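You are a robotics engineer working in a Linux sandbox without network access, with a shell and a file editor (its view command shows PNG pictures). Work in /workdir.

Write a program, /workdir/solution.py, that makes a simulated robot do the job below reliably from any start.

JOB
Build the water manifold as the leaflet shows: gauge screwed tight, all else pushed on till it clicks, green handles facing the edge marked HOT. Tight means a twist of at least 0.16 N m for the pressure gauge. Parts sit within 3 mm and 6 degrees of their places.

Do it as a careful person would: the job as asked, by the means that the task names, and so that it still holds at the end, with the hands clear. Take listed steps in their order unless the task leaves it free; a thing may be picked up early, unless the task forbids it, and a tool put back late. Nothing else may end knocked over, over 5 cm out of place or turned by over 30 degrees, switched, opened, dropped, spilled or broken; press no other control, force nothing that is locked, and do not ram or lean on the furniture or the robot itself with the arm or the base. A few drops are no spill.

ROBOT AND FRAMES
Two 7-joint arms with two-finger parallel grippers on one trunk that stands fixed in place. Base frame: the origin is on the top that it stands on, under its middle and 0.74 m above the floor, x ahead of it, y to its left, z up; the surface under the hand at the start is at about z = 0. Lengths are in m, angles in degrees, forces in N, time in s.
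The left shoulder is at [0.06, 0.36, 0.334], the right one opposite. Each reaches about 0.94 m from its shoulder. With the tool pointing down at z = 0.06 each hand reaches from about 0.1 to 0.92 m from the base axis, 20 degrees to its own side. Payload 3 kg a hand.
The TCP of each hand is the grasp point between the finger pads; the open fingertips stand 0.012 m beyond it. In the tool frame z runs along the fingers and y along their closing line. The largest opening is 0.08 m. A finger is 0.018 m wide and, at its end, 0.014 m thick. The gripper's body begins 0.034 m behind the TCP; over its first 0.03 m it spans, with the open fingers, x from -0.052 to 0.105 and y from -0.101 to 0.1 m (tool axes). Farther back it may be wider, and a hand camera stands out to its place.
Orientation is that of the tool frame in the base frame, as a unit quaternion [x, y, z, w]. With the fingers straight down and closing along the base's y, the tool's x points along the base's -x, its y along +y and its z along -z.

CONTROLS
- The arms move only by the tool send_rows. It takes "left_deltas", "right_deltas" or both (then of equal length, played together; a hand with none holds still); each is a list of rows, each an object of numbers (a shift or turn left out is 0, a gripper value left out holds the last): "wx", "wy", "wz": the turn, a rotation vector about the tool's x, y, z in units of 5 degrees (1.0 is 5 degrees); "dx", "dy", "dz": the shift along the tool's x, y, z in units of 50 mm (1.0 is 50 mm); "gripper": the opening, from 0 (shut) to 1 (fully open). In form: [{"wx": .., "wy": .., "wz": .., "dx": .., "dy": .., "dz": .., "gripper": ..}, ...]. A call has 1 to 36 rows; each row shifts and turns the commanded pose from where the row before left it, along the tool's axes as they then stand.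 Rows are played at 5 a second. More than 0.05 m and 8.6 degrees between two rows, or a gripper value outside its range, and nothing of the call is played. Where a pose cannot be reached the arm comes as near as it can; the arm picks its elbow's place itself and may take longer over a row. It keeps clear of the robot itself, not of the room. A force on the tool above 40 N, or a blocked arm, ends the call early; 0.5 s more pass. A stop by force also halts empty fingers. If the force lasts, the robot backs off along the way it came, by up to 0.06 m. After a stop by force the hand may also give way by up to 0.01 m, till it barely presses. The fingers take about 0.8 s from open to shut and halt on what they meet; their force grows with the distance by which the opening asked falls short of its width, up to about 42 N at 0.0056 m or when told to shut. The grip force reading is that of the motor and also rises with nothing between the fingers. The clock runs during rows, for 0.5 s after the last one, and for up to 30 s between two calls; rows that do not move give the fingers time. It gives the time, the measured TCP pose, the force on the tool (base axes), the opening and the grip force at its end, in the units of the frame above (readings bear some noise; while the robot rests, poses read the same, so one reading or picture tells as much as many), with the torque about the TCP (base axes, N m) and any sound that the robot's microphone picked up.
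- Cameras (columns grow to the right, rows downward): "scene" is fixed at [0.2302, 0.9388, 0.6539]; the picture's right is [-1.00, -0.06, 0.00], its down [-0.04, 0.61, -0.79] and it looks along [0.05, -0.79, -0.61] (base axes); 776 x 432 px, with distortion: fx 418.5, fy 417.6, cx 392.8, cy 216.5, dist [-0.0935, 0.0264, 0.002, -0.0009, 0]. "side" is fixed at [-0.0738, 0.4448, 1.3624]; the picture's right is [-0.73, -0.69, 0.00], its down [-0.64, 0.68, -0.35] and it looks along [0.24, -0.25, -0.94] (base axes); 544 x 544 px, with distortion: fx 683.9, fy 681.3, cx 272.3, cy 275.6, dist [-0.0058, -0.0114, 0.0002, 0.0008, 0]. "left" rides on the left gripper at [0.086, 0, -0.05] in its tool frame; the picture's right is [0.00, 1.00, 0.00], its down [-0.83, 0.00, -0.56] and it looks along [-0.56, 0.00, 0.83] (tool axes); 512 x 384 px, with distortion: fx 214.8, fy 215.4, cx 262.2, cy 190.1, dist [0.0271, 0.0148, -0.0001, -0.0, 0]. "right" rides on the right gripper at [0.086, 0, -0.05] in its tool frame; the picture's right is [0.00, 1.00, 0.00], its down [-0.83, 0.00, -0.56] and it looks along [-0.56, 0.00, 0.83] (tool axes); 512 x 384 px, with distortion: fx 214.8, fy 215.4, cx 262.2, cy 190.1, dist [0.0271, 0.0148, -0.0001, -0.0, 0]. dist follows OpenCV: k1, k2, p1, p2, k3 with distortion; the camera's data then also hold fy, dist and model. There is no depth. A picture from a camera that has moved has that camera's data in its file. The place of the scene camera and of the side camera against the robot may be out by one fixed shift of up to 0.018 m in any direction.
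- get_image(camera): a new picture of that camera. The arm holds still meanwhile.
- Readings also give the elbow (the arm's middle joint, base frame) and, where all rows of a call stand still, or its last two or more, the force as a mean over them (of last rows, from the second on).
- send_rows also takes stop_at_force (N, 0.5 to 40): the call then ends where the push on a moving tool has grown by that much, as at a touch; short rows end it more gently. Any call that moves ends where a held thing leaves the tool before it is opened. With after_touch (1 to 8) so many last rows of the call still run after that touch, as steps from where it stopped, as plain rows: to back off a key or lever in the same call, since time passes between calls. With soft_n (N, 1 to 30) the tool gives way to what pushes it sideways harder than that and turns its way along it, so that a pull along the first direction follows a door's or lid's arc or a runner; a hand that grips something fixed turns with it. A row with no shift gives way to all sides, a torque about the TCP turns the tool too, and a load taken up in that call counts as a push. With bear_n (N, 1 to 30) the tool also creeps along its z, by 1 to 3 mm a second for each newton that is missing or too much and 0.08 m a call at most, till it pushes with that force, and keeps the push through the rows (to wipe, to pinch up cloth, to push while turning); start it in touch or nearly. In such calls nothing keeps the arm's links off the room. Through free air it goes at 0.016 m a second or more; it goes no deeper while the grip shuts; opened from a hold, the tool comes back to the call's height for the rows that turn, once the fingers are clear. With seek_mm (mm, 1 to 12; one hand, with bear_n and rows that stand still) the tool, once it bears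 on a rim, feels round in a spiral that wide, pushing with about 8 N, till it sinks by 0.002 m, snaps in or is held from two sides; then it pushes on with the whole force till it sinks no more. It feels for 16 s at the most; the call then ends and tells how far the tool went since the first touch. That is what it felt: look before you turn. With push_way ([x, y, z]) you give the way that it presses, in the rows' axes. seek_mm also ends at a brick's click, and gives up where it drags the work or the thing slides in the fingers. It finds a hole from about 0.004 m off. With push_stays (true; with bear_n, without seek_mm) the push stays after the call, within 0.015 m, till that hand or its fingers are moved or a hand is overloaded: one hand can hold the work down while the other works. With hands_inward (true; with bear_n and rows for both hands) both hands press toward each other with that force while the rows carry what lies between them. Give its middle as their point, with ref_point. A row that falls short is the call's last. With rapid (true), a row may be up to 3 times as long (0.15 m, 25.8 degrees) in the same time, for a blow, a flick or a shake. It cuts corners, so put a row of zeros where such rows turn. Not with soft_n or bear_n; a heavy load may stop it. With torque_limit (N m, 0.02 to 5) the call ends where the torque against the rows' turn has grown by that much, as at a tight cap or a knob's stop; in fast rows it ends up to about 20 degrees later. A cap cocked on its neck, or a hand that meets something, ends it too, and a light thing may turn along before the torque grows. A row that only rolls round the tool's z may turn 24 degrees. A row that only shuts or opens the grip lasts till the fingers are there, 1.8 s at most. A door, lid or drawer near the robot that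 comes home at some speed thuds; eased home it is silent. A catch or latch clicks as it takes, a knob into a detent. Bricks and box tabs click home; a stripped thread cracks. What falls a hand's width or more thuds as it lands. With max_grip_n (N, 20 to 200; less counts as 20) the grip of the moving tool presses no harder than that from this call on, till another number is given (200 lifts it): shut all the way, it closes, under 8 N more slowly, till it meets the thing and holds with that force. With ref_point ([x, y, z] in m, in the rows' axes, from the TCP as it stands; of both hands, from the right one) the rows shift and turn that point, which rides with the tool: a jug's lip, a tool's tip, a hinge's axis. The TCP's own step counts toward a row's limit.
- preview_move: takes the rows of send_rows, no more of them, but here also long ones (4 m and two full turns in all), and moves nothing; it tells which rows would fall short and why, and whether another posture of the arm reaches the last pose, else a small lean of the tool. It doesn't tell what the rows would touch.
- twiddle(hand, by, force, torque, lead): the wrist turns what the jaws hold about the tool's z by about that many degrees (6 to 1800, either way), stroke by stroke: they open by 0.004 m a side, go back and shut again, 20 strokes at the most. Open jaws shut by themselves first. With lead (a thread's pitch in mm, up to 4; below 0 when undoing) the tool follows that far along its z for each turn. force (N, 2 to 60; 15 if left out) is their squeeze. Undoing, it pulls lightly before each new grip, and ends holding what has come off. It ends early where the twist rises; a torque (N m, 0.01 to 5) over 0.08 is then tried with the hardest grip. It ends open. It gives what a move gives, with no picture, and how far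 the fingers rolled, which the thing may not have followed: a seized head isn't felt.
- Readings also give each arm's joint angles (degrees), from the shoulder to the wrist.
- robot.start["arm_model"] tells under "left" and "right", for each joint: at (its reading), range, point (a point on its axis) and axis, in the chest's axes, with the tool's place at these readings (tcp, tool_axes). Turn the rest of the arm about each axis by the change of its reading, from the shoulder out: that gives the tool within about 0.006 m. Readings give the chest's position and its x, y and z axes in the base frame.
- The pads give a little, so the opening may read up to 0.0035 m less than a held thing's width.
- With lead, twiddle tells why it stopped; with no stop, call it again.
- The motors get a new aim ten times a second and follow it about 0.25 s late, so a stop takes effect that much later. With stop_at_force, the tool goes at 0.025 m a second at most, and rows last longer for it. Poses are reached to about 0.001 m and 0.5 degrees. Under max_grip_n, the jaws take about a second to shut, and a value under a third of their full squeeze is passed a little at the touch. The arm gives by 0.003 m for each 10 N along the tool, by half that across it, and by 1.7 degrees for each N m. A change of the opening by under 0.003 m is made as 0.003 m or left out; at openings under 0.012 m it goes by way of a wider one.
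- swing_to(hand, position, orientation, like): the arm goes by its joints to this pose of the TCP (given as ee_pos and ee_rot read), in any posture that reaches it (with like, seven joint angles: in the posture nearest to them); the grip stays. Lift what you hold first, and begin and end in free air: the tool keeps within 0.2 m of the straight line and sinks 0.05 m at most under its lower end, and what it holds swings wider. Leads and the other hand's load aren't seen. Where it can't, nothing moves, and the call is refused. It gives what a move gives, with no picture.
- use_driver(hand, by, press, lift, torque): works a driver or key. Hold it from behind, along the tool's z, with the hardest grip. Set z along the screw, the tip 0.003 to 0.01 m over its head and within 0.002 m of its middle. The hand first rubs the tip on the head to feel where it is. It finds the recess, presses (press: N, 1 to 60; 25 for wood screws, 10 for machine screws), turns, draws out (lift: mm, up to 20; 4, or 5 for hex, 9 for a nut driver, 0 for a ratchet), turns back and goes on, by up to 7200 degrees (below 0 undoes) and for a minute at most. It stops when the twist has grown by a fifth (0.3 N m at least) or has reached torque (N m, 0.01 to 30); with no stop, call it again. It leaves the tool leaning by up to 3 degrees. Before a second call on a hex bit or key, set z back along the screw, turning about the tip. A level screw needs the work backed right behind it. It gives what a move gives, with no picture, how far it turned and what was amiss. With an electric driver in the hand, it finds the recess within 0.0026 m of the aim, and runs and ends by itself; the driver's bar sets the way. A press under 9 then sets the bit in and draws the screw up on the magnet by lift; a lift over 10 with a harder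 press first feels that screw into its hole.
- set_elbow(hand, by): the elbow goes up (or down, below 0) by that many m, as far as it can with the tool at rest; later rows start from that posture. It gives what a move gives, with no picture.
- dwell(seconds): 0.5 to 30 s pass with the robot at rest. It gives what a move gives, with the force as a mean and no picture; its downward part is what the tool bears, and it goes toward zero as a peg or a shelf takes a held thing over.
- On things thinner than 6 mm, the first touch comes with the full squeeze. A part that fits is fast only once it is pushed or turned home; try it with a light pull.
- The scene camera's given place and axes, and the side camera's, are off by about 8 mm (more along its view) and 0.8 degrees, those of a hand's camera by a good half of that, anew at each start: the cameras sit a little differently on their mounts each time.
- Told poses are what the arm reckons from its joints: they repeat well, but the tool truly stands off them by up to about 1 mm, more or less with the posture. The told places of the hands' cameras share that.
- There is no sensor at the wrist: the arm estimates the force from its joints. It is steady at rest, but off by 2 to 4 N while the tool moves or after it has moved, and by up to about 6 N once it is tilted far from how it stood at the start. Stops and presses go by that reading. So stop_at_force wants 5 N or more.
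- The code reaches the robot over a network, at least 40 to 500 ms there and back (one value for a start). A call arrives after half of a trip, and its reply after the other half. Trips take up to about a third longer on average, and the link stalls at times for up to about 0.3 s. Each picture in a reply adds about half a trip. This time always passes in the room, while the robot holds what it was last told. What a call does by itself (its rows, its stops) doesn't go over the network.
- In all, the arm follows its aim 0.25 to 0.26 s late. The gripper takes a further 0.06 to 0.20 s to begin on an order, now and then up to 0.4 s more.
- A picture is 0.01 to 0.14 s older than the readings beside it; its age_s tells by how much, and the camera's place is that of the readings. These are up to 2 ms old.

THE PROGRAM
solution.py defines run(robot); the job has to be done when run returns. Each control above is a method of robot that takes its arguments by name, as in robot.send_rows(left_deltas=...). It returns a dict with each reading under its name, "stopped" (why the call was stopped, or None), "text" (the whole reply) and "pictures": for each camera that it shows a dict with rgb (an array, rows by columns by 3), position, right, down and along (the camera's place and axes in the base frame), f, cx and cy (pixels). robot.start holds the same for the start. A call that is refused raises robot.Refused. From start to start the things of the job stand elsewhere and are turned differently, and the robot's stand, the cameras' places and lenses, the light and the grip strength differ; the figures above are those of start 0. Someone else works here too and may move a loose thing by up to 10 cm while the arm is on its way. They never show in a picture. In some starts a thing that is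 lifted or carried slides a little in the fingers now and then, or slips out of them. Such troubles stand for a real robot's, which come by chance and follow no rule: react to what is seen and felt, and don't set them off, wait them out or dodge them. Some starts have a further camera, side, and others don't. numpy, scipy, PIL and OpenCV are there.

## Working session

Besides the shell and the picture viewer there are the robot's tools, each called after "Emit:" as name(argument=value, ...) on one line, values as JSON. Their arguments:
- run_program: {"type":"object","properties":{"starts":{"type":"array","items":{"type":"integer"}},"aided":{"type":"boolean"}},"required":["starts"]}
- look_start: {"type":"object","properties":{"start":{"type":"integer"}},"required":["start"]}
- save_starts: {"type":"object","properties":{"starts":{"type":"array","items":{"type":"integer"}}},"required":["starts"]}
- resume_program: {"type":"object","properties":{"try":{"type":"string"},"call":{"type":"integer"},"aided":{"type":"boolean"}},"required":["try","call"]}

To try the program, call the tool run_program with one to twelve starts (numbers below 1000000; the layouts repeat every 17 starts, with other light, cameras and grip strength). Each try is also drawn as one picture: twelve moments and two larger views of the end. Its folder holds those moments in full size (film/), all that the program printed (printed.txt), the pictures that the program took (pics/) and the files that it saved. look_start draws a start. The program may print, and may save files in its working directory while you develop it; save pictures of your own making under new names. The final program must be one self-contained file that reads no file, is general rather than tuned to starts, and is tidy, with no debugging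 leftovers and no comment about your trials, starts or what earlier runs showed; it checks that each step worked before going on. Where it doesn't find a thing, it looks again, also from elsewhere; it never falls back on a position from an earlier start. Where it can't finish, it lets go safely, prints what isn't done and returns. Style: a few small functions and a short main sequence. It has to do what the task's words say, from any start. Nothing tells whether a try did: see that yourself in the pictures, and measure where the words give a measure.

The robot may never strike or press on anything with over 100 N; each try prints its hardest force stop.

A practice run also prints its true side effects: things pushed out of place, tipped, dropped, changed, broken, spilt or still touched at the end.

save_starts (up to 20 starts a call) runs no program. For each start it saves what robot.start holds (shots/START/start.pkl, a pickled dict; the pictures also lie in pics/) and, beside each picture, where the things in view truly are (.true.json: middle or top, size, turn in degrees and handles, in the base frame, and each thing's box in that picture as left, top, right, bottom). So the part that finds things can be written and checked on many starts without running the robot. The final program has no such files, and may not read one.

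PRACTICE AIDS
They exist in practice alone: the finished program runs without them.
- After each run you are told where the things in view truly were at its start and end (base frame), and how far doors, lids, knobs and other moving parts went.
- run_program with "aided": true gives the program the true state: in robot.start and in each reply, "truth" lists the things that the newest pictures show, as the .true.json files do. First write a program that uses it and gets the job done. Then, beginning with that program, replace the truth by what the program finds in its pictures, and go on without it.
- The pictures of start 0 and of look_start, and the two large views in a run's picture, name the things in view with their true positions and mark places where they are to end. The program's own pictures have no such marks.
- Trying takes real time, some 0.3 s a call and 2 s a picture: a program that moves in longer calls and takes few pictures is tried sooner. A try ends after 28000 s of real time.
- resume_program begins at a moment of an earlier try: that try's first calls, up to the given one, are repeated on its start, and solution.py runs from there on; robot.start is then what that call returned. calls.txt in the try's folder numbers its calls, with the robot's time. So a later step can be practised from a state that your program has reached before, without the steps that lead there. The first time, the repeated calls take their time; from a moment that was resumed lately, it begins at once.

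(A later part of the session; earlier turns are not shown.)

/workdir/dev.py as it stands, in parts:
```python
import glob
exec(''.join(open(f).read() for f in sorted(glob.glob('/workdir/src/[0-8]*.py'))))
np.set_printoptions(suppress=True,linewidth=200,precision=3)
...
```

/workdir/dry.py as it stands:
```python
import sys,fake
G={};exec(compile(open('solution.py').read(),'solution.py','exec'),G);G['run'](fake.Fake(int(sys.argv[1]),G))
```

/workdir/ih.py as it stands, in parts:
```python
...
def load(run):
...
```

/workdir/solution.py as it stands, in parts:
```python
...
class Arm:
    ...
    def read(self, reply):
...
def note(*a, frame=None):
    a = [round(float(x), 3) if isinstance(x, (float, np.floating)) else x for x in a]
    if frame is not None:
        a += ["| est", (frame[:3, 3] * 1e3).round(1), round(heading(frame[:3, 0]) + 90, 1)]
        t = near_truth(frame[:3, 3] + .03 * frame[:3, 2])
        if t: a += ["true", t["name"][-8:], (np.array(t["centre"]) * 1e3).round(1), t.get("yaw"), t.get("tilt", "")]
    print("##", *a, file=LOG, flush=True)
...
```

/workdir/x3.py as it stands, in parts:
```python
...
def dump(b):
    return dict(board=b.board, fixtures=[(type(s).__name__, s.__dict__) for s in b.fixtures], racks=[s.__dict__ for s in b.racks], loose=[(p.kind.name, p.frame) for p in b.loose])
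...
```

```bash
cd /workdir && cat src/60_plan.py src/80_main.py src/90_log.py
```

```text
# ---------------------------------------------------------------- planning a move

FINGER_ROOM, HOVER, STRIDE = 0.008, 0.03, 0.03


@dataclass
class Station:
    """Tool frames that the arm can follow in straight lines from a posture: from above down to the work, or on."""
    track: np.ndarray
    joints: np.ndarray
    cost: float

    @property
    def tool(self):
        return self.track[3]


@dataclass
class Move:
    """An arm's grasp on a part that suits a goal."""
    arm: Arm
    part: Part
    grasp: Station
    goal: partial
    cost: float


def open_for(kind):
    return 2 * (kind.body[0] + FINGER_ROOM)


def open_round(load):
    """The opening that goes round a load; one that is taken aslant needs more."""
    if not load.aslant:
        return open_for(load.kind)
    x, y, _, radius = load.balls().T
    return min(2 * (np.abs(y) + radius)[np.abs(x) < 0.011 + radius].max(initial=0) + 0.016, OPEN)


def lift(part):
    return 0.055 if part.tilt < 25 and part.kind not in (VALVE, STOP) else 0.07


def descent(tool, rise):
    return [shifted(tool, height * UP) for height in np.linspace(rise, 0, 4)]


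def best_station(arm, tracks, costs, balls, solids, near=None):
    """The best of the tracks that the arm can follow with these balls on its tool, or None."""
    if not len(tracks):
        return None
    tracks = np.array(tracks)
    ends = [carried(balls, tracks[:, k]) for k in {3, tracks.shape[1] - 1}]
    room = np.min([gap for at in ends for gap in (room_gap(at, solids), ball_gap(at[:, :len(hand_balls(0))], FEET) - FOOT_ROOM)], 0)
    tried = sum((np.abs(tracks[:, 3] - frame)[:, :3] < [0.3, 0.3, 0.3, 0.04]).all((1, 2)) for frame in arm.bench.tried)
    costs = costs + 150 * np.maximum(0.008 - room, 0) + 4 * tried
    stations = []
    for k in np.argsort(costs):
        if room[k] > 0.002 and len(stations) < 3:
            joints, cost = arm.posture_for(tracks[k], balls, solids, near=near)
            if joints is not None:
                stations.append(Station(tracks[k], joints, cost + costs[k]))
    return min(stations, key=lambda station: station.cost, default=None)


def grasps(part, aslant):
    """Groups of tool frames that hold a part, with what speaks against each group; a group holds it alike."""
    kind, axes = part.kind, part.frame[:3, :3]
    if part.tilt < 25:
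        heights, leans = kind.grips, [0] if kind is GAUGE and part.on_end else [0, 15, 30, -15, -30, 42, -42]
        leans += [] if part.on_end else [part.tilt, -part.tilt]
    elif part.tilt > 168:
        heights, leans = [0.008, 0.036] if kind is GAUGE else [kind.length - kind.grips[-1]], [0, 30, 45, 60, -20, -28]
    else:
        heights, leans = kind.grips[::-1] + kind.other_grips, [0, 20, 35, 45, -20, -28]
    for height, lean in itertools.product(heights, leans):
        centre = placed(part.frame, height * UP)
        lowest = 0.0145 * np.cos(np.radians(lean)) + 0.0095 * np.sin(np.radians(abs(lean)))
        centre[2] = max(centre[2], (part.balls() @ [0, 0, 1, -1]).min() + lowest, lowest)
        against = 0.015 * abs(lean) + 0.4 * (lean < 0) + 1.0 * (abs(lean) > 30 and part.on_end) + 0.3 * heights.index(height)
        if not part.on_end:
            for yaw in range(0, 360, 12 if aslant else 180):
                off_middle = abs(height - kind.length / 2) * abs(np.sin(np.radians(yaw)))
                if off_middle < 0.02:
                    yield [pose(centre, attitude(heading(axes[:, 2]) + yaw, lean))], against + 100 * off_middle
        elif kind.handle:
            for spin, cost in ((0, 0), (20, 0.8), (-20, 0.8), (35, 1.5), (-35, 1.5), (180, 3), (150, 4), (210, 4)):
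                yield [pose(centre, attitude(heading(-axes[:, 0]) + spin, lean))], against + cost
        else:
            yield [pose(centre, attitude(yaw, lean)) for yaw in range(0, 360, 10)], against


def seat(arm, load, place, near=None):
    """The station at which a load, given in the tool's frame, sits at its place."""
    kind, balls = load.kind, hand_balls(open_for(load.kind))
    if kind is GAUGE:
        if angle_between(load.frame[:3, 2], -UP) > 3 or norm(load.middle[:2]) > 0.0025:
            return None
        balls = np.vstack([np.c_[balls[:, :3] @ turn(UP, spin), balls[:, 3]] for spin in range(0, 360, 30)])
    tools = [place.frame(arm.board) @ level(np.zeros(3), spin) @ inverse(load.frame)
             for spin in ([0] if kind.handle else range(0, 360, 15))]
    costs = np.array([0.004 * angle_between(tool[:3, 0], -arm.board[:3, 0]) + 0.04 * max(angle_between(tool[:3, 2], -UP) - 32, 0)
                      for tool in tools])
    return best_station(arm, [descent(tool, place.depth + HOVER) for tool in tools], costs, balls, arm.bench.solids(but=place.part), near)


def rest(arm, load, holes, spots, near=None):
    """The station at which a load can be set down: upright if it may be, in an empty hole of its rack or on a spot."""
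    kind, bench = load.kind, arm.bench
    rests = [(hole.foot, 0, 0) for hole in holes if hole.kind is kind and room_over(hole.foot, bench.things()) > 0.012]
    tilts = [0] * (kind is not GAUGE) + [90, -90, 100, -100, 108, -108] + [180] * (180 in kind.tilts)
    rests += [(spot, tilt, 1 + abs(tilt) / 20 + rank / 10) for rank, spot in enumerate(spots) for tilt in tilts]
    rests = [(spot, tilt, cost) for spot, tilt, cost in rests if abs(tilt) == 90 or not load.aslant]
    held_tilt = heading((attitude(0) @ load.frame[:3, 2])[[2, 0]])
    tracks, costs, next_grasps = [], [], []
    for (spot, tilt, cost), yaw in itertools.product(rests, range(0, 360, 20)):
        axes = attitude(yaw, tilt - held_tilt)
        handle, _, along = (axes @ load.frame[:3, :3]).T
        if axes[2, 2] < -0.25 and not (kind.handle and handle[2] < -0.35):
            foot = spot + kind.at_rest(angle_between(along, UP), heading(along), kind.length / 2)[:3, 3]
            tracks.append(descent(pose(foot - axes @ load.foot, axes), 0.06))
            costs.append(cost + (0.01 * angle_between(handle, -bench.board[:3, 0]) if kind.handle else 0))
            next_grasps.append(pose(spot + 0.03 * (along * FLAT + UP), attitude(heading(along), 45)) if along[2] < 0.9
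                               else level(UP))
    if not tracks:
        return None
    cramped = room_gap(carried(hand_balls(OPEN), np.array(next_grasps)), bench.solids()) < 0.01
    balls = hand_balls(open_round(load))
    return best_station(arm, tracks, np.array(costs) + 5 * cramped, balls, bench.solids(), near)


def set_aside(bench, point, beyond=0.0):
    """The goal of setting a load down well in the open, near the point but beyond this distance from it."""
    points = grid(bench.board, (0.2, 0.42), 0.01)
    points = points[bench.in_the_open(points) & (norm(points - point, axis=-1) > beyond)]
    room = room_over(points, bench.racks + bench.things(), (0.01, 0.1, 0.2))
    points, spots = points[np.argsort(norm(points - point, axis=1) - 10 * np.minimum(room, 0.09))], []
    while len(points) and len(spots) < 6:
        spots.append(points[0])
        points = points[norm(points - points[0], axis=1) > 0.07]
    return partial(rest, holes=[hole for hole in bench.holes if norm(hole.foot - point) >= beyond], spots=spots)


def in_the_way(bench, part):
    """The parts that keep a hand from taking this one. Those in racks count only if it has fallen over."""
    near = [other for other in bench.loose if other is not part and norm(other.middle - part.middle) < 0.14
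            and not (part.on_end and room_over(other.foot, bench.racks) < 0)]
    loose, bench.loose = bench.loose, [other for other in bench.loose if other not in near]
    move, bench.loose = near and plan_aside(bench, [part], part.middle), loose
    balls = carried(hand_balls(open_round(part.in_hand(move.grasp.tool))), move.grasp.track) if move else None
    return [other for other in near if move and room_gap(balls, other.solids()).min() < 0.008]


def frees(bench, part, push, goals):
    """Whether a hand could take the part to one of the goals, once it is pushed this far."""
    before, part.frame = part.frame, shifted(part.frame, push)
    move, part.frame = plan(bench, [part], goals), before
    return move is not None


def ways_out(bench, part, goals):
    """(way, what speaks against it) for the pushes that free a part, or else bring it nearer to open table."""
    spacing, reach = 0.005, part.kind.radius + 0.003
    points = grid(level(part.middle * FLAT), 0.3, spacing)
    room = room_over(points, bench.racks + bench.things(but=part))
    left = np.where(bench.in_the_open(points, but=part), 0.0, 9.0)
    for _ in range(90):
        beside = ndimage.grey_erosion(left, structure=-norm(grid(np.eye(4), spacing, spacing), axis=-1))
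        left = np.minimum(left, beside + 0.03 * ramp(room, reach + 0.004, reach - 0.004))
    ways = np.array([turn(UP, yaw)[:, 0] for yaw in range(0, 360, 15)])
    cells = len(points) // 2 + ways.T[:2, :, None] * np.linspace(0, STRIDE, 7) / spacing
    ahead, room_ahead = (ndimage.map_coordinates(values, cells, order=1) for values in (left, room))
    clear = room_ahead.min(1) >= np.minimum(room_ahead[:, 0], reach) - 0.001
    gain = np.minimum((ahead[:, 0] - ahead[:, -1]) / STRIDE, 1)
    freeing = np.array([ok and frees(bench, part, STRIDE * way, goals) for way, ok in zip(ways, clear)])
    against = np.where(freeing, 4 - 3 * ndimage.uniform_filter1d(freeing * 1.0, 3, mode="wrap") - gain, 7 - 3 * gain)
    return [(ways[k], against[k]) for k in np.flatnonzero(freeing | clear & (gain > 0))]


def shove(arm, load, part, ways, near=None):
    """The station from which a long load, with its foot low behind a part, pushes the part along one of the ways."""
    balls, tracks, costs = part.balls(), [], []
    top = (balls @ [0, 0, 1, 1]).max()
    overhang = 0.42 if top < 0.035 else 0.05  # a tall part would tip if it were pushed at its top
    sway = 12 if load.kind is ARRESTOR else 6  # a slanting load may swing in the fingers, the more so if heavy
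    for (way, against), yaw, lean in itertools.product(ways, range(0, 360, 15), range(-60, 65, 15)):
        axes = attitude(yaw, lean)
        along = axes @ load.frame[:3, 2]
        if along[2] > 0.75 and -0.55 < along @ way < overhang:
            low = 0.004 + load.kind.radius * norm(along[:2])
            meets_at = (top - low) / along[2] if along @ way > 0.05 else 0.005
            behind = ((part.middle - balls[:, :3]) @ way + balls[:, 3]).max() + load.kind.radius + 0.005
            foot = (part.middle - behind * way - meets_at * along) * FLAT + low * UP
            tool = pose(foot - axes @ load.foot, axes)
            tracks.append(descent(tool, 0.05) + [shifted(tool, k * (STRIDE + 0.005) * way) for k in (0.5, 1)])
            costs.append(against + sway * norm(along[:2]) + 0.5 * abs(axes[:, 0] @ way) + 1.0 * (along @ way > 0.05))
    balls = np.vstack([hand_balls(2 * load.kind.body[0]), load.balls()])
    return best_station(arm, tracks, np.array(costs), balls, arm.bench.solids(but=part), near)


def plan(bench, parts, goals, aslant=False):
    """The easiest move that takes one of the parts so that one of the goals can be met, or None.

    A goal gives the station for an arm and its load, or None; earlier goals are preferred.
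    """
    best, stations = None, {}
    options = [(against + 2 * norm(part.foot - FOOT[arm.hand]) + 0.3 * np.allclose(arm.joints, PARKED[arm.hand], atol=10), arm, part, tools)
               for part in parts for tools, against in grasps(part, aslant) for arm in bench.arms.values()]
    for against, arm, part, tools in sorted(options, key=lambda option: option[0]):
        if best and against + (10 if aslant else 1.2) > best.cost:
            break
        balls = hand_balls(open_round(part.in_hand(tools[0])))
        grasp = best_station(arm, [descent(tool, lift(part)) for tool in tools], 0, balls, bench.solids())
        if grasp is None:
            continue
        load = part.in_hand(grasp.tool)
        for rank, goal in enumerate(goals):
            key = (arm, goal, part.kind, *np.round(load.frame[:3, [2, 3, 0 if part.kind.handle else 2]], 3).ravel())
            if key not in stations:
                stations[key] = goal(arm, load)
            if stations[key]:
                cost = against + grasp.cost + stations[key].cost + rank + 0.002 * np.abs(grasp.joints - stations[key].joints).sum()
                if best is None or cost < best.cost:
                    best = Move(arm, part, grasp, goal, cost)
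    return best


def plan_aside(bench, parts, point, beyond=0.0):
    """A move that sets one of the parts down in the open; taking it aslant is the last resort."""
    goals = [set_aside(bench, point, beyond)]
    return plan(bench, parts, goals) or plan(bench, [part for part in parts if not part.on_end], goals, aslant=True)


# ---------------------------------------------------------------- the job

def make_ready(bench, parts, seats):
    """Where no part can go straight to its place: sets one, or what is in its way, down elsewhere, or pushes it."""
    point = parts[0].middle * FLAT
    if move := plan_aside(bench, parts, point) or plan_aside(bench, in_the_way(bench, parts[0]), point, beyond=0.18):
        pick(move)
        put_down(move.arm, move.goal)
    else:
        nudge(bench, parts[0], seats)


def advance(bench, step):
    """Does the next thing that brings a step of the leaflet nearer to being done. True once it is."""
    places = [place for place in step if not place.done and place.tries < 4]
    if not places:
        return True
    parts = [part for part in bench.loose if part.kind is places[0].kind]
    seats = [partial(seat, place=place) for place in places]
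    begun = [place for place in places if place.part]
    if holders := [arm for arm in bench.arms.values() if arm.load]:
        put_down(holders[0])
    elif any(map(bench.missing, KINDS)) and not (bench.searched and parts + begun):
        bench.search()
    elif begun:
        correct(bench, begun[0])
    elif move := plan(bench, parts, seats):
        pick(move)
        fit(move.arm, places)
    else:
        make_ready(bench, parts, seats)
    return False


def look_over(bench):
    bench.survey()
    note("stock", len(bench.loose))
    return True


def clear_hands(bench):
    for arm in sorted(bench.arms.values(), key=lambda arm: not arm.load):
        if arm.load:
            put_down(arm)
        arm.travel(PARKED[arm.hand])
    return True


def back_off(bench):
    """Takes the hands up and away from whatever they are near."""
    for arm in bench.arms.values():
        if room_gap(carried(arm.tool_balls(), arm.tool[None]), bench.solids())[0] < 0.015:
            arm.rise(0.05)


def persevere(robot, bench, action, *details):
    """Repeats an action till it reports that it is through, backing off after each setback. False if it never does."""
    setbacks = []
    for _ in range(40):
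        try:
            if action(bench, *details):
                return True
        except Exception as trouble:
            print("Setback:", trouble)
            note("TROUBLE", trouble, "" if isinstance(trouble, Trouble) else traceback.format_exc())
            setbacks.append(str(trouble))
            with suppress(Trouble, robot.Refused):
                back_off(bench)
            if setbacks.count(str(trouble)) > 3:
                break
    return False


def run(robot):
    bench = Bench(robot)
    if persevere(robot, bench, look_over):
        for step in bench.steps:
            if not persevere(robot, bench, advance, step):
                break
    persevere(robot, bench, clear_hands)
    print("Not done:", ", ".join(str(place) for place in bench.places if not place.done) or "nothing")


# ---- development only
import time, traceback, pickle
np.set_printoptions(suppress=True, linewidth=220, precision=3)
LOG = open("log.txt", "w"); TRUTH = []; PICS = [0]; SAVE = []
def near_truth(mid, kind=None):
    ts = [t for t in TRUTH if kind is None or all(w in t["name"] for w in kind.name.split())]
    t = min(ts, key=lambda t: norm(np.array(t["centre"]) - mid), default=None)
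    return t if t and norm(np.array(t["centre"]) - mid) < .06 else None
def note(*a, frame=None):
    a = [round(float(x), 3) if isinstance(x, (float, np.floating)) else x for x in a]
    if frame is not None:
        a += ["| est", (frame[:3, 3] * 1e3).round(1), round(heading(frame[:3, 0]) + 90, 1)]
        t = near_truth(frame[:3, 3] + .03 * frame[:3, 2])
        if t: a += ["true", t["name"][-8:], (np.array(t["centre"]) * 1e3).round(1), t.get("yaw"), t.get("tilt", "")]
    print("##", *a, file=LOG, flush=True)
def note_off(arm, joints):
    if np.abs(arm.joints - joints).max() > 12: note("OFF", arm.hand, joints.round(), (arm.joints - joints).round())
def note_found(found):
    for part, score in found[:4]: note("found", part.kind.name, score, "mid", (part.middle * 1e3).round(1), "axis", part.frame[:3, 2].round(2), "x", part.frame[:3, 0].round(2))
    note("odd", [(t["name"][-8:], t["centre"], t.get("yaw"), t.get("tilt")) for t in TRUTH if t.get("tilt", 0) > 8])
def note_load(arm, slide):
    k = arm.load.kind; mid = np.array([.0055 * bool(k.handle), 0, k.length / 2]); fr = arm.tool @ arm.load.frame; t = near_truth(placed(fr, mid), k)
    a = ["load", k.name, "SLID" * bool(slide)]
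    if t: a += ["TRUE", ((np.array(t["centre"]) - placed(fr, mid)) * 1e3).round(1), round((t["yaw"] - heading(fr[:3, 0]) - 90 + 180) % 360 - 180) if k.handle else "", "tilt", t.get("tilt")]
    note(*a)
class Logged:
    def __init__(s, r): s.r = r; s.start = r.start; s.Refused = r.Refused; s.n = 0
    def __getattr__(s, name):
        def call(**k):
            s.n += 1
            try: rep = getattr(s.r, name)(**k)
            except s.r.Refused as e:
                print(s.n, name, "REFUSED", e, file=LOG, flush=True); raise
            if rep.get("truth"): TRUTH[:] = rep["truth"]; SAVE.append((s.n, name, rep["truth"])); pickle.dump(SAVE, open("truth.pkl", "wb"))
            if name == "get_image":
                PICS[0] += 1; print(s.n, "pic", PICS[0], k["camera"], file=LOG, flush=True); return rep
            if name == "twiddle": print("TW", rep["stopped"], [x for x in rep if not x.startswith(("left", "right"))], file=LOG)
            h = k.get("hand") or ("left" if "left_deltas" in k else "right")
            ex = [l.replace("the force on the tool changed by as much as was asked", "FORCE").split("; the commanded")[0][:200] for l in rep["text"].split("\n") if not l.startswith(("left", "right", "chest", "time_s", "stops so far"))]
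            o = {a: b for a, b in k.items() if a not in ("hand", "position", "orientation", "like", "push_way") and "deltas" not in a}
            g = [r["gripper"] for r in k.get(h + "_deltas", []) if "gripper" in r]
            if name != "swing_to" or rep["stopped"]:
                print(s.n, name[:4], h[0], o or "", "g%.2f" % g[-1] if g else "", "t%.0f" % rep["time_s"], (np.array(rep[h + "_ee_pos"]) * 1e3).round(1), "F", np.array(rep[h + "_force"]).round(1), "w", rep[h + "_width"], rep[h + "_grip_force"], ex or "", file=LOG, flush=True)
            elif ex: print(s.n, "swing", ex, file=LOG, flush=True)
            return rep
        return call
_run = run
def run(robot):
    t = time.process_time()
    try: _run(Logged(robot))
    except BaseException:
        traceback.print_exc(file=LOG); print("CRASH", traceback.format_exc()[-300:])
    print("cpu", round(time.process_time() - t), file=LOG, flush=True)
```

```bash
cd /workdir && cat src/70_work.py
```

```text
# ---------------------------------------------------------------- handling the parts

PUSH = 31  # N: what a push fit is pressed with
TIGHT, THREAD_LEAD = 0.28, 1.4  # N m, and mm a turn
HANDLE_SLACK = 3  # degrees


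def approach(move):
    """Brings the open hand above the part."""
    move.arm.set_opening(open_round(move.part.in_hand(move.grasp.tool)))
    move.arm.travel(move.grasp.joints)


def grip(move, frame):
    """Goes down and closes the fingers on the part, which is now known to be at this frame."""
    arm, part, opening = move.arm, move.part, move.arm.opening
    tool, part.frame = frame @ inverse(part.frame) @ move.grasp.tool, frame
    arm.line(shifted(tool, lift(part) * UP))
    try:
        arm.ease_to(tool)
    except Trouble:
        if part in arm.bench.loose:
            arm.bench.miss(part)
        raise
    arm.set_opening(0)
    if not (2 * part.kind.body[0] - 0.005 if part.tilt < 25 else 0.008) < arm.opening < opening - 0.009:
        arm.set_opening(opening)
        arm.bench.lose(part)
    arm.bench.forget(part)
    arm.load = part.in_hand(arm.tool)
    if not arm.load.aslant:
        arm.load.frame[1, 3] = 0  # the fingers centre it


def pick(move):
    """Lifts a loose part, going by one more look from above it."""
    arm, part, bench = move.arm, move.part, move.arm.bench
    approach(move)
    picture = arm.look()
    frame, score = spotted(part, picture)
    note("hover", part.kind.name, score, part.foot, frame=frame)
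    if score < LIKELY:
        bench.lose(part)
    for other in bench.loose:
        if other is not part and bench.gone(other, [picture]):
            bench.lose(other)
    for hole in bench.holes:
        if part.on_end and norm(hole.foot - frame[:3, 3]) < 0.006:
            hole.frame = frame
    grip(move, frame)
    arm.ease_to(shifted(arm.aim, lift(part) * UP))


def let_go(arm, rise):
    kind, arm.load = arm.load.kind, None
    arm.set_opening(max(arm.opening + FINGER_ROOM, open_for(kind)))
    arm.rise(rise)


def bring(arm, goal, swayed=True):
    """Carries the load to the goal's station, anew if there is no way there or it shifts in the fingers."""
    for _ in range(5):
        station = goal(arm, arm.load, near=arm.joints)
        if station is None:
            break
        with suppress(NoWay):
            arm.travel(station.joints)
            frame = shift_of(arm.load, arm.look(), swayed)
            note_load(arm, frame is not None)
            if frame is None:
                return station
            arm.load.frame = frame
    raise Trouble("the hand cannot bring the %s where it should go" % arm.load.kind.name)


def feel_in(arm):
    """Feels round for the hole under the load."""
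    arm.send([{"dx": 0.0}] * 3, bear_n=8, seek_mm=4, push_way=(arm.tool[:3, :3].T @ -UP).tolist())


def press(arm, place, home):
    """Pushes the load down a little at a time, giving way sideways: hard only once it is in. True if it clicks."""
    at_rest = arm.force
    for _ in range(24):
        push, left = arm.force - at_rest, arm.tool[2, 3] - home[2, 3]
        limit = PUSH + 2 * min(place.tries, 2) if left < place.depth - 0.007 else GENTLE + 3
        if push[2] > limit or left < -0.006:
            break
        aside = 0.0001 * push * FLAT * (norm(push[:2]) > 3)
        deeper = min(0.00023 * (limit + 3 - push[2]), max(left, 0) + 0.002, 0.007)
        reply = arm.line(shifted(arm.aim, aside - deeper * UP), step=0.002)
        if "snap" in reply["text"] or "click" in reply["text"]:
            return True
        if reply["stopped"]:
            break
    return False


def push_on(arm, place, home):
    """Pushes the load home; where it lands on the rim, it is tried a little to each side."""
    sides = unit(home[:3, :2].T * FLAT)
    for aside in np.array([(0, 0), (3, 0), (-3, 0), (0, 3), (0, -3), (6, 0), (-6, 0)]) / 1000 @ sides:
        above = shifted(home, aside + (place.depth + 0.004) * UP)
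        arm.ease_to(above)
        clicked = press(arm, place, home)
        left = arm.tool[2, 3] - home[2, 3]
        note("pushed", clicked, (arm.tool[:3, 3] - home[:3, 3]) * 1e3)
        if clicked or left < place.depth - 0.008:
            place.fast = holds(arm, above) and (clicked or left < 0.003)
            return
        arm.line(shifted(arm.tool, 0.007 * UP))
    raise Trouble("the %s does not go on" % place)


def holds(arm, above):
    """Takes the push off, and tries the part with a light pull toward the frame above it, which also sets it straight."""
    height = arm.tool[2, 3]
    arm.line(shifted(above, (height + 0.002 - above[2, 3]) * UP))
    return arm.tool[2, 3] - height < 0.001


def screw_in(arm, place, home):
    """Sets the gauge into its socket and turns it till it is tight."""
    arm.ease_to(shifted(home, (place.depth + 0.004) * UP))
    arm.line(home, step=0.003, stop_at_force=6)
    feel_in(arm)
    if arm.tool[2, 3] - home[2, 3] > place.depth - 0.0015:
        raise Trouble("the gauge does not go into its socket")
    if twist(arm, 720):
        twist(arm, -1080)
        arm.set_opening(0)
        arm.rise(HOVER)
        raise Trouble("the gauge binds early in its thread")
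    tighten(arm, place)


def twist(arm, degrees):
    """Turns the gauge along its thread. Gives the reason why that ended early, or None."""
    lead = float(np.copysign(THREAD_LEAD, degrees))
    return arm.read(arm.robot.twiddle(hand=arm.hand, by=degrees, lead=lead, torque=TIGHT if degrees > 0 else 2 * TIGHT))["stopped"]


def tighten(arm, place):
    place.fast = "torque" in str(twist(arm, 1080) or twist(arm, 1080))


def leave(arm, place):
    """Lets go of a part at its place, and looks whether it sits right."""
    kind, frame = place.kind, place.frame(arm.board)
    place.part, place.tries = Part(kind, frame), place.tries + 1
    let_go(arm, place.depth + HOVER)
    askew = 0
    if kind.handle:
        pictures = arm.bench.views_of(place.part.middle, 0.15, [FROM_ABOVE]) or [arm.look()]
        place.part, _ = fitted_to(kind, frame, pictures)
        askew = angle_between(place.part.frame[:3, 0], frame[:3, 0])
        note("handle", askew, frame=place.part.frame)
    place.done = place.fast and askew < HANDLE_SLACK


def fit(arm, places):
    """Fits the load at whichever of the places suits best."""
    seats = [seat(arm, arm.load, place, arm.joints) for place in places]
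    place = places[np.argmin([rank + station.cost if station else np.inf for rank, station in enumerate(seats)])]
    note("fit", arm.hand, place)
    home = bring(arm, partial(seat, place=place), swayed=False).tool
    (screw_in if place.kind is GAUGE else push_on)(arm, place, home)
    leave(arm, place)


def correct(bench, place):
    """Takes hold of a part at its place again, to turn its handle right or to make it fast."""
    move = plan(bench, [place.part], [partial(seat, place=place)])
    if move is None:
        raise Trouble("there is no room for the hand at the %s" % place)
    arm = move.arm
    note("correct", arm.hand, place)
    approach(move)
    grip(move, pose(place.frame(arm.board)[:3, 3], place.part.frame[:3, :3]))
    if place.kind.handle:
        arm.line(pose(arm.aim[:3, 3], place.frame(arm.board)[:3, :3] @ arm.load.frame[:3, :3].T), stop_at_force=2 * GENTLE)
    if place.kind is GAUGE:
        tighten(arm, place)
    elif not place.fast:
        start = arm.tool
        press(arm, place, start)
        place.fast = holds(arm, start)
    leave(arm, place)


def put_down(arm, goal=None):
    """Sets the load down: in its rack, or on open table."""
    bench, kind = arm.bench, arm.load.kind
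    home = bring(arm, goal or set_aside(bench, arm.tool[:3, 3] * FLAT)).tool
    part = Part(kind, home @ arm.load.frame)
    note("put down", part.foot, part.tilt)
    in_rack = room_over(part.foot, bench.racks) < 0
    if not arm.line(shifted(home, (0.01 + 0.02 * in_rack) * UP), stop_at_force=GENTLE)["stopped"]:
        arm.line(shifted(home, -0.04 * UP), step=0.002, stop_at_force=6)
    if in_rack and arm.tool[2, 3] - home[2, 3] > 0.006:
        feel_in(arm)
    if in_rack and arm.tool[2, 3] - home[2, 3] > 0.006:
        bench.holes = [hole for hole in bench.holes if norm(hole.foot - part.foot) > 0.01]
        raise Trouble("the %s does not go into its rack" % kind.name)
    bench.miss(part)
    let_go(arm, 0.07)
    if part.tilt < 12:
        bench.loose.append(Part(kind, level(part.foot, heading(part.frame[:3, 0]))))
        follow(arm, bench.loose[-1], 0.008)
    else:  # it may roll, and is searched for
        bench.tried.append(home)


def follow(arm, part, reach):
    """Looks for a part near where it should be: from where the hand is, or from above if some of it may be hidden."""
    bench, spot = arm.bench, part.middle * FLAT + part.kind.stands_at * part.on_end * UP
    looks = [lambda: [arm.look()]] * (not part.kind.handle) + [lambda: bench.views_of(part.middle, 0.2, [FROM_ABOVE])]
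    for look in looks:
        pictures = [picture for picture in look() if picture.shows(part.middle, part.kind.radius + 0.004, 65)]
        frames = likely_frames(part.kind, round(part.tilt), pictures, grid(level(spot), reach, 0.002))
        for found, score in parts_seen(part.kind, frames, pictures, 2):
            note("followed", part.foot, score, frame=found.frame)
            if score > SURE:
                part.frame = found.frame
                return
    bench.lose(part)


def nudge(bench, part, goals):
    """Pushes a part that no hand can take toward open table till one can, with a long part for a stick."""
    sticks = [other for other in bench.loose if other is not part and other.kind.length >= 0.1 and other.on_end]
    ways = ways_out(bench, part, goals)
    move = plan(bench, sticks, [partial(shove, part=part, ways=ways)])
    if move is None:
        bench.lose(part)
    arm = move.arm
    note("stick", arm.hand, move.part.kind.name)
    pick(move)
    for _ in range(8):
        station, before = bring(arm, partial(shove, part=part, ways=ways)), part.foot
        way = unit(station.track[-1][:3, 3] - station.tool[:3, 3])
        arm.ease_to(station.tool)
        arm.line(station.track[-1], step=0.003, stop_at_force=GENTLE)
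        arm.line(shifted(arm.aim, -0.004 * way))
        arm.rise(0.05)
        part.frame = shifted(part.frame, STRIDE * way)
        follow(arm, part, STRIDE)
        if (part.foot - before) @ way < 0.003 or plan(bench, [part], goals):
            break
        ways = ways_out(bench, part, goals)
    put_down(arm)
```

```bash
cd /workdir && cat > mkfinal.py <<'EOF'
import glob, re, ast, builtins
text = "".join(open(f).read() for f in sorted(glob.glob("src/[0-8]*.py")))
lines = [l for l in text.split("\n") if not re.match(r"\s*note(_\w+)?\(", l)]
text = "\n".join(lines)
text = re.sub(r"\n{1,}(# -{20,} )", r"\n\n\n\1", text).rstrip("\n") + "\n"
tree = ast.parse(text)
open("solution.py", "w").write(text)
# crude lint: unknown names, unused top-level names, unused locals
defined = set(dir(builtins)); used = set(); top = []
for n in ast.walk(tree):
    if isinstance(n, (ast.FunctionDef, ast.ClassDef)): defined.add(n.name); top.append(n.name)
    elif isinstance(n, ast.Name):
        (used if isinstance(n.ctx, ast.Load) else defined).add(n.id)
    elif isinstance(n, ast.arg): defined.add(n.arg)
    elif isinstance(n, ast.alias): defined.add((n.asname or n.name).split(".")[0]); top.append((n.asname or n.name).split(".")[0])
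    elif isinstance(n, ast.ExceptHandler) and n.name: defined.add(n.name)
    elif isinstance(n, ast.Attribute) and isinstance(n.ctx, ast.Load): used.add("." + n.attr)
for n in tree.body:
    if isinstance(n, ast.Assign):
        top += [x.id for t in n.targets for x in ast.walk(t) if isinstance(x, ast.Name)]
print("unknown", sorted(u for u in used if u[0] != "." and u not in defined))
print("unused top", [t for t in top if t not in used and "." + t not in used and not t.startswith("__")])
for f in ast.walk(tree):
    if isinstance(f, ast.FunctionDef):
        st = {x.id for x in ast.walk(f) if isinstance(x, ast.Name) and isinstance(x.ctx, ast.Store)} | {a.arg for a in f.args.args}
        ld = {x.id for x in ast.walk(f) if isinstance(x, ast.Name) and isinstance(x.ctx, ast.Load)}
        if st - ld - {"_", "self"}: print("unused local", f.name, st - ld - {"_", "self"})
stores = {n.attr for n in ast.walk(tree) if isinstance(n, ast.Attribute) and isinstance(n.ctx, ast.Store)}
print("unused attrs", [a for a in stores if "." + a not in used])
print("lines", text.count("\n"), "max width", max(map(len, text.split("\n"))), "over 130:", sum(len(l) > 130 for l in text.split("\n")))
EOF
python mkfinal.py; grep -n 'note\|traceback' solution.py; ls shots | head -50; python - <<'EOF'
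import json,glob
f=sorted(glob.glob('/workdir/shots/1/**/*.true.json',recursive=True))[0]
d=json.load(open(f)); print(f, type(d)); print(json.dumps(d)[:1500])
EOF
```

```text
unknown []
unused top ['run']
unused attrs []
lines 1769 max width 140 over 130: 9
1192:        """Looks closely at the likeliest candidates in turn, and notes the first part that is really there."""
0
1
10
11
12
13
14
15
16
2
3
4
5
6
7
8
9
/workdir/shots/1/pics/000_left.true.json <class 'dict'>
{"time_s": 0.0, "things": [{"name": "copper hammer arrestor", "centre": [0.235, -0.195, 0.053], "size": [0.027, 0.027, 0.106], "yaw": -98.0, "tilt": 0, "foot_top_z": [0.0, 0.106]}, {"name": "green-handled valve", "centre": [0.132, -0.027, 0.03], "size": [0.027, 0.038, 0.06], "yaw": -58.0, "tilt": 0, "foot_top_z": [0.0, 0.06]}, {"name": "red pipe stub", "centre": [0.23, 0.58, 0.05], "size": [0.016, 0.016, 0.1], "yaw": -90.0, "tilt": 0, "foot_top_z": [0.0, 0.1]}, {"name": "brass end stop", "centre": [0.244, 0.461, 0.015], "size": [0.027, 0.027, 0.03], "yaw": -90.0, "tilt": 0, "foot_top_z": [0.0, 0.03]}, {"name": "green-handled valve", "centre": [0.105, -0.109, 0.03], "size": [0.027, 0.038, 0.06], "yaw": -62.0, "tilt": 0, "foot_top_z": [0.0, 0.06]}, {"name": "red pipe stub", "centre": [0.285, 0.53, 0.05], "size": [0.016, 0.016, 0.1], "yaw": -90.0, "tilt": 0, "foot_top_z": [0.0, 0.1]}, {"name": "green-handled valve", "centre": [0.231, -0.053, 0.03], "size": [0.027, 0.038, 0.06], "yaw": -95.0, "tilt": 0, "foot_top_z": [0.0, 0.06]}, {"name": "red pipe stub", "centre": [0.34, 0.58, 0.05], "size": [0.016, 0.016, 0.1], "yaw": -90.0, "tilt": 0, "foot_top_z": [0.0, 0.1], "box": [320, -6, 349, 8]}, {"name": "brass end stop", "centre": [0.303, 0.458, 0.015], "size": [0.027, 0.027, 0.03], "yaw": -65.0, "tilt": 0, "foot_top_z":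 [0.0, 0.03]}, {"name": "copper hammer arrestor", "centre": [0.3, -0.195, 0.053], "size": [0.027, 0.027, 0.106], "yaw": -98.0, "tilt": 0, "foot_top_z": [0.0, 0.106]},
```

Emit:
look_start(start=1000)

```text
time_s: 0.0
left_ee_pos: [0.4359, 0.5113, 0.3262]
left_ee_rot: [0.001, 1.0, 0.0, 0.0]
left_force: [0.0, 0.0, 0.0]
left_wrist_torque: [0.0, 0.0, 0.0]
left_width: 0.08
left_grip_force: 0.1
left_joint angles: [-26.2, -24.6, 4.1, 144.9, 2.0, 59.7, -23.6]
left_elbow: [0.0119, 0.33, 0.6561]
right_ee_pos: [0.6013, -0.0075, 0.3717]
right_ee_rot: [0.0, 1.0, 0.0, 0.0]
right_force: [0.0, 0.0, 0.0]
right_wrist_torque: [0.0, 0.0, 0.0]
right_width: 0.08
right_grip_force: 0.1
right_joint angles: [28.7, 16.2, 5.0, 91.3, -1.5, 72.6, 34.0]
right_elbow: [0.2031, -0.2727, 0.6151]
chest position: [0.0, -0.0001, 0.334]
chest axes: [[1.0, -0.0002, 0.0], [0.0002, 1.0, 0.0], [0.0, 0.0, 1.0]]
pictures: runs/035_start1000/pics/000_scene.png, runs/035_start1000/pics/000_right.png, runs/035_start1000/pics/000_left.png, runs/035_start1000/pics/000_side.png
```

View /workdir/runs/035_start1000/pics/000_scene.png

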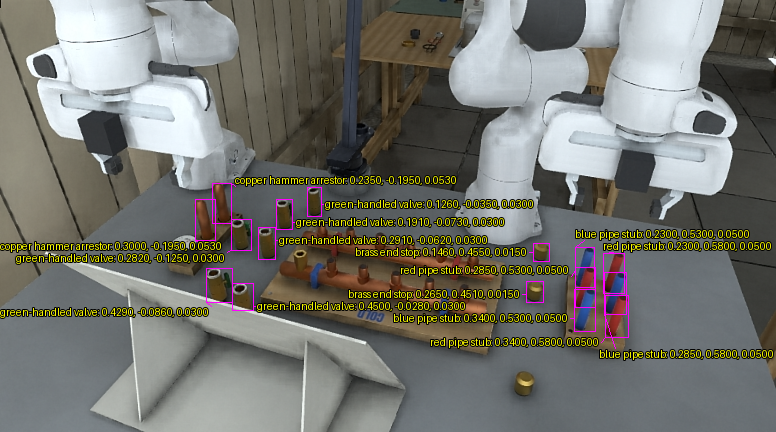

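```bash
cd /workdir && ls -t v | head -30; ls runs | tail -20; ls runs/034_start96 | head -20
```

```text
a.png
m.png
b.png
t16.png
t15.png
t14.png
t13.png
t12.png
t11.png
t10.png
t9.png
t8.png
t7.png
t6.png
t5.png
t4.png
t3.png
t2.png
t1.png
t0.png
c.png
l11.png
l10.png
l9.png
l8.png
l7.png
l6.png
l5.png
l4.png
l3.png
030_start76
030_start78
030_start81
031_start74
031_start75
031_start79
031_start80
032_start13
032_start75
032_start79
032_start87
033_start90
033_start91
033_start92
033_start93
034_start95
034_start96
034_start97
034_start99
035_start1000
calls.txt
film
film.png
log.txt
pics
printed.txt
solution.py
truth.pkl
```

```bash
cd /workdir && ls runs/034_start96/pics | head -12; ls runs | awk -F'start' '{print $2%17, $0}' | sort -n | awk '{a[$1]=$2} END{for(k in a) print k, a[k]}' | sort -n
```

```text
000_left.json
000_left.png
000_right.json
000_right.png
000_scene.json
000_scene.png
000_side.json
000_side.png
005_right.json
005_right.png
007_right.json
007_right.png
0 030_start68
1 024_start1
2 032_start87
3 020_start3
4 021_start4
5 033_start90
6 033_start91
7 033_start92
8 033_start93
9 021_start9
10 034_start95
11 034_start96
12 034_start97
13 032_start13
14 035_start1000
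15 029_start66
16 029_start67
```

```bash
cd /workdir && python - <<'EOF'
import glob, cv2, numpy as np
runs="030_start68 024_start1 032_start87 020_start3 021_start4 033_start90 033_start91 033_start92 033_start93 021_start9 034_start95 034_start96 034_start97 032_start13 034_start99 029_start66 029_start67".split()
ims=[]
for r in runs:
    fs=[f for f in sorted(glob.glob(f'runs/{r}/pics/*_right.png')) if not f.split('/')[-1].startswith('000')]
    im=cv2.imread(fs[1])
    im=cv2.rotate(im,cv2.ROTATE_180) if False else im
    ims.append(im)
print(ims[0].shape)
cv2.imwrite('v/leaf_one.png', np.hstack(ims[:2]))
EOF
```

```text
Traceback (most recent call last):
  File "<stdin>", line 6, in <module>
IndexError: list index out of range
```

View /workdir/v/leaf_one.png

```text
The path /workdir/v/leaf_one.png does not exist. Please provide a valid path.
```

```bash
cd /workdir && python - <<'EOF'
import glob, cv2, numpy as np
seen={}
for d in sorted(glob.glob('runs/*')):
    fs=[f for f in sorted(glob.glob(f'{d}/pics/*_right.png')) if not f.split('/')[-1].startswith('000')]
    if len(fs)>10: seen[int(d.split('start')[1])%17]=fs
print(sorted(seen))
ims=[cv2.imread(seen[k][1]) for k in sorted(seen)]
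cv2.imwrite('v/leaf_one.png', np.hstack(ims[:2]))
import pickle; pickle.dump({k:v[:3] for k,v in seen.items()},open('leafpics.pkl','wb'))
EOF
```

```text
[0, 1, 2, 3, 4, 5, 6, 7, 8, 9, 10, 11, 12, 13, 14, 15, 16]
```

View /workdir/v/leaf_one.png

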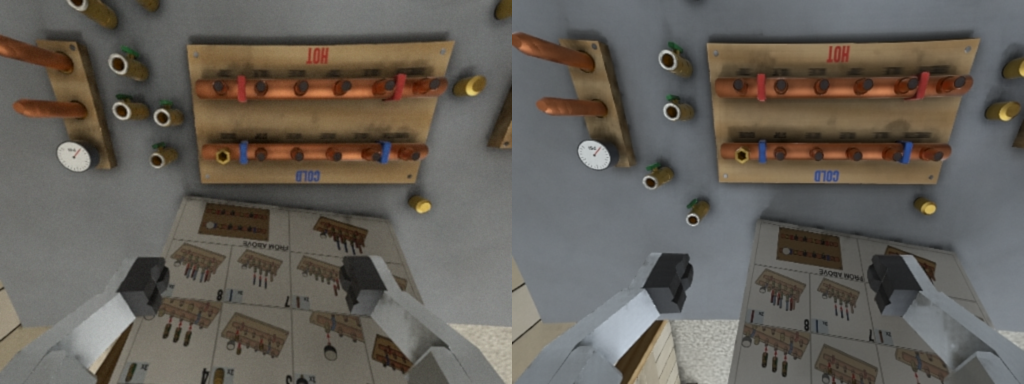

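```bash
cd /workdir && cat > lf.py <<'EOF'
import pickle, cv2, numpy as np
P=pickle.load(open('leafpics.pkl','rb'))
sift=cv2.SIFT_create(contrastThreshold=0.01)
def up(f): return cv2.resize(cv2.imread(f),None,fx=3,fy=3,interpolation=cv2.INTER_CUBIC)
ref=up(P[0][1]); m=np.zeros(ref.shape[:2],np.uint8)
cv2.fillPoly(m,[np.array([(188,200),(385,222),(400,255),(340,255),(340,330),(170,320),(172,240)])*3],255)
k0,d0=sift.detectAndCompute(cv2.cvtColor(ref,cv2.COLOR_BGR2GRAY),m)
src=np.float32([(275,243),(196,234),(203,200),(273,207)])*3
dst=np.float32([(0,0),(250,0),(250,140),(0,140)])
H0=cv2.getPerspectiveTransform(src,dst)
out=[]
for k in sorted(P):
    best=None
    for f in P[k]:
        im=up(f); k1,d1=sift.detectAndCompute(cv2.cvtColor(im,cv2.COLOR_BGR2GRAY),None)
        ms=[a for a,b in cv2.BFMatcher().knnMatch(d0,d1,k=2) if a.distance<0.8*b.distance]
        if len(ms)<8: continue
        H,inl=cv2.findHomography(np.float32([k1[a.trainIdx].pt for a in ms]),np.float32([k0[a.queryIdx].pt for a in ms]),cv2.RANSAC,4)
        if H is not None and (best is None or inl.sum()>best[0]): best=(inl.sum(),cv2.warpPerspective(im,H0@H,(250,140),flags=cv2.INTER_CUBIC))
    w=best[1].astype(np.float32); w=np.clip(w/np.percentile(w.reshape(-1,3),95,axis=0)*255*1.3,0,255).astype(np.uint8)
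    cv2.putText(w,str(k),(2,14),0,0.5,(0,0,255),1); out.append(w)
out+= [out[0]*0]*(20-len(out))
cv2.imwrite('v/leaf_all.png',np.vstack([np.hstack(out[i:i+4]) for i in range(0,20,4)]))
EOF
python lf.py
```

```text
(no output)
```

View /workdir/v/leaf_all.png

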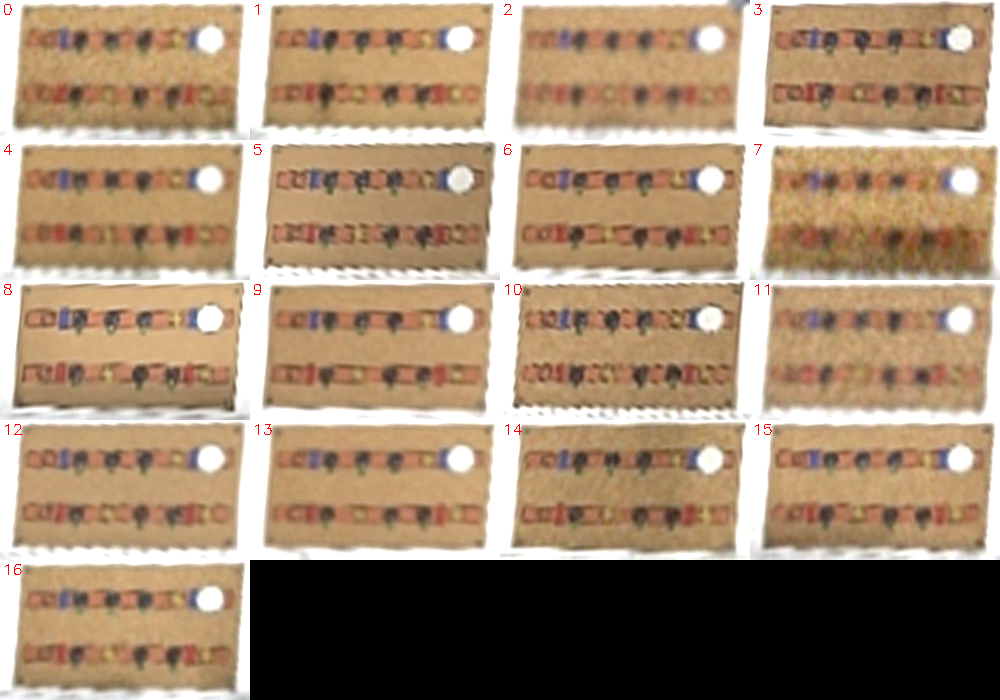

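```bash
cd /workdir && cp -r src src_v9 && cat ed.py && awk 'length>120 {print FILENAME":"FNR": "$0}' src/[0-8]*.py
```

```text
def sub(f,a,b):
    f='/workdir/src/'+f+'.py';s=open(f).read();assert s.count(a)==1,(f,s.count(a),a);open(f,'w').write(s.replace(a,b))
def between(f,a,b,new):
    f='/workdir/src/'+f+'.py';s=open(f).read();i=s.index(a);j=s.index(b,i) if b else len(s);open(f,'w').write(s[:i]+new+s[j:])
src/30_sight.py:155:     maps = {c: np.pad(ndimage.gaussian_filter(mean_view(pictures, lambda p: p.colours[..., c], points), 1), 80) for c in marks}
src/30_sight.py:255:     sheet = mean_view(pictures, lambda p: p.shades[..., 1], grid(pose(foot + 0.06 * axes[:, 2], axes[:, [2, 1, 0]]), (0.07, 0.4), 0.002))
src/30_sight.py:261:     return Box(foot + axes @ [0.06, 0, LEAFLET_HEIGHT / 2], axes, (0.064, LEAFLET_WIDTH / 2 + 0.008, LEAFLET_HEIGHT / 2))
src/35_parts.py:29:                         self.rims.append(np.r_[(np.array([end, [0, 1, 0], inward, normal, beyond]) @ turn(UP, spin).T).ravel(), colour])
src/35_parts.py:31:             self.flanks += [(*(ends[k] + t * (ends[k + 1] - ends[k]))[::2], colour) for t in (np.arange(count) + 0.5) / count]
src/35_parts.py:53:         """For each eye (n, 3) in the part's frame, its edges: points, steps across their faces, colours, which are seen."""
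src/35_parts.py:68:         return point, np.concatenate([across, -2 * radius * out], 1), np.r_[self.rims[:, 15], colour[:, 0]].astype(int), seen
src/35_parts.py:164:         edge, step = (picture.project((point + s * inward / width * pixel) @ axes.swapaxes(1, 2) + feet) for s in (0, 1))
src/35_parts.py:169:             return [cv2.remap(image, (edge + s * reach * (step - edge)).astype(np.float32), None, cv2.INTER_LINEAR) for s in (1, -1)]
src/35_parts.py:247:     scores = np.concatenate([[]] + [likeness(kind, frames[k:k + 500], pictures, 0.002) for k in range(0, len(frames), 500)])
src/35_parts.py:252:         scores[(norm(frames[:, :3, 3] - frame[:3, 3], axis=1) < 1.6 * kind.radius) & (frames[:, :3, 2] @ frame[:3, 2] > 0.85)] = 0
src/40_arm.py:109:             return halvings and self.swing((self.joints + joints) / 2, halvings - 1) and self.swing(joints, halvings - 1)
src/50_bench.py:36: FROM_THREE_SIDES = [[(yaw + more, lean) for lean in (0, 15, -20, 35) for more in (0, 30, -30, 60, -60)] for yaw in (0, 110, -110)]
src/50_bench.py:67:         return TRUNK + PEDESTALS + self.fixtures + [solid for part in self.parts if part is not but for solid in part.solids()]
src/50_bench.py:80:                 & (room_over(points, TRUNK) > 0.1) & (room_over(points, self.racks + self.things(but), (0.01, 0.1, 0.2)) > 0.045))
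src/50_bench.py:94:             arm.board = board = calibrate(arm, views + high, board) if arm is right else calibrate(arm, views, board, 0.002)
src/50_bench.py:98:             frames = likely_frames(kind, 0, pictures, grid(level(WORK_AREA[0] + kind.stands_at * UP), WORK_AREA[1], 0.003))
src/50_bench.py:118:         for arm in sorted(self.arms.values(), key=lambda a: norm(a.tool[:3, 3] - point) + norm(FOOT[a.hand] - point) / 2):
src/50_bench.py:141:             frames.append(raised[np.abs(room_gap(carried(kind.core, raised), self.racks + [board] + bars + parts)) < 0.004])
src/50_bench.py:183:         for x, y in ((0, -.1), (0, .1), (-.2, 0), (.25, -.35), (0, -.55), (-.25, -.35), (.25, .35), (0, .5), (-.25, .38), (.4, 0)):
src/60_plan.py:56:     room = np.min([gap for at in ends for gap in (room_gap(at, solids), ball_gap(at[:, :len(hand_balls(0))], FEET) - FOOT_ROOM)], 0)
src/60_plan.py:82:         against = 0.015 * abs(lean) + 0.4 * (lean < 0) + 1.0 * (abs(lean) > 30 and part.on_end) + 0.3 * heights.index(height)
src/60_plan.py:104:     costs = np.array([0.004 * angle_between(tool[:3, 0], -arm.board[:3, 0]) + 0.04 * max(angle_between(tool[:3, 2], -UP) - 32, 0)
src/60_plan.py:106:     return best_station(arm, [descent(tool, place.depth + HOVER) for tool in tools], costs, balls, arm.bench.solids(but=place.part), near)
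src/60_plan.py:209:     options = [(against + 2 * norm(part.foot - FOOT[arm.hand]) + 0.3 * np.allclose(arm.joints, PARKED[arm.hand], atol=10), arm, part, tools)
src/60_plan.py:224:                 cost = against + grasp.cost + stations[key].cost + rank + 0.002 * np.abs(grasp.joints - stations[key].joints).sum()
src/70_work.py:118:     """Takes the push off, and tries the part with a light pull toward the frame above it, which also sets it straight."""
src/70_work.py:142:     return arm.read(arm.robot.twiddle(hand=arm.hand, by=degrees, lead=lead, torque=TIGHT if degrees > 0 else 2 * TIGHT))["stopped"]
src/70_work.py:183:         arm.line(pose(arm.aim[:3, 3], place.frame(arm.board)[:3, :3] @ arm.load.frame[:3, :3].T), stop_at_force=2 * GENTLE)
```

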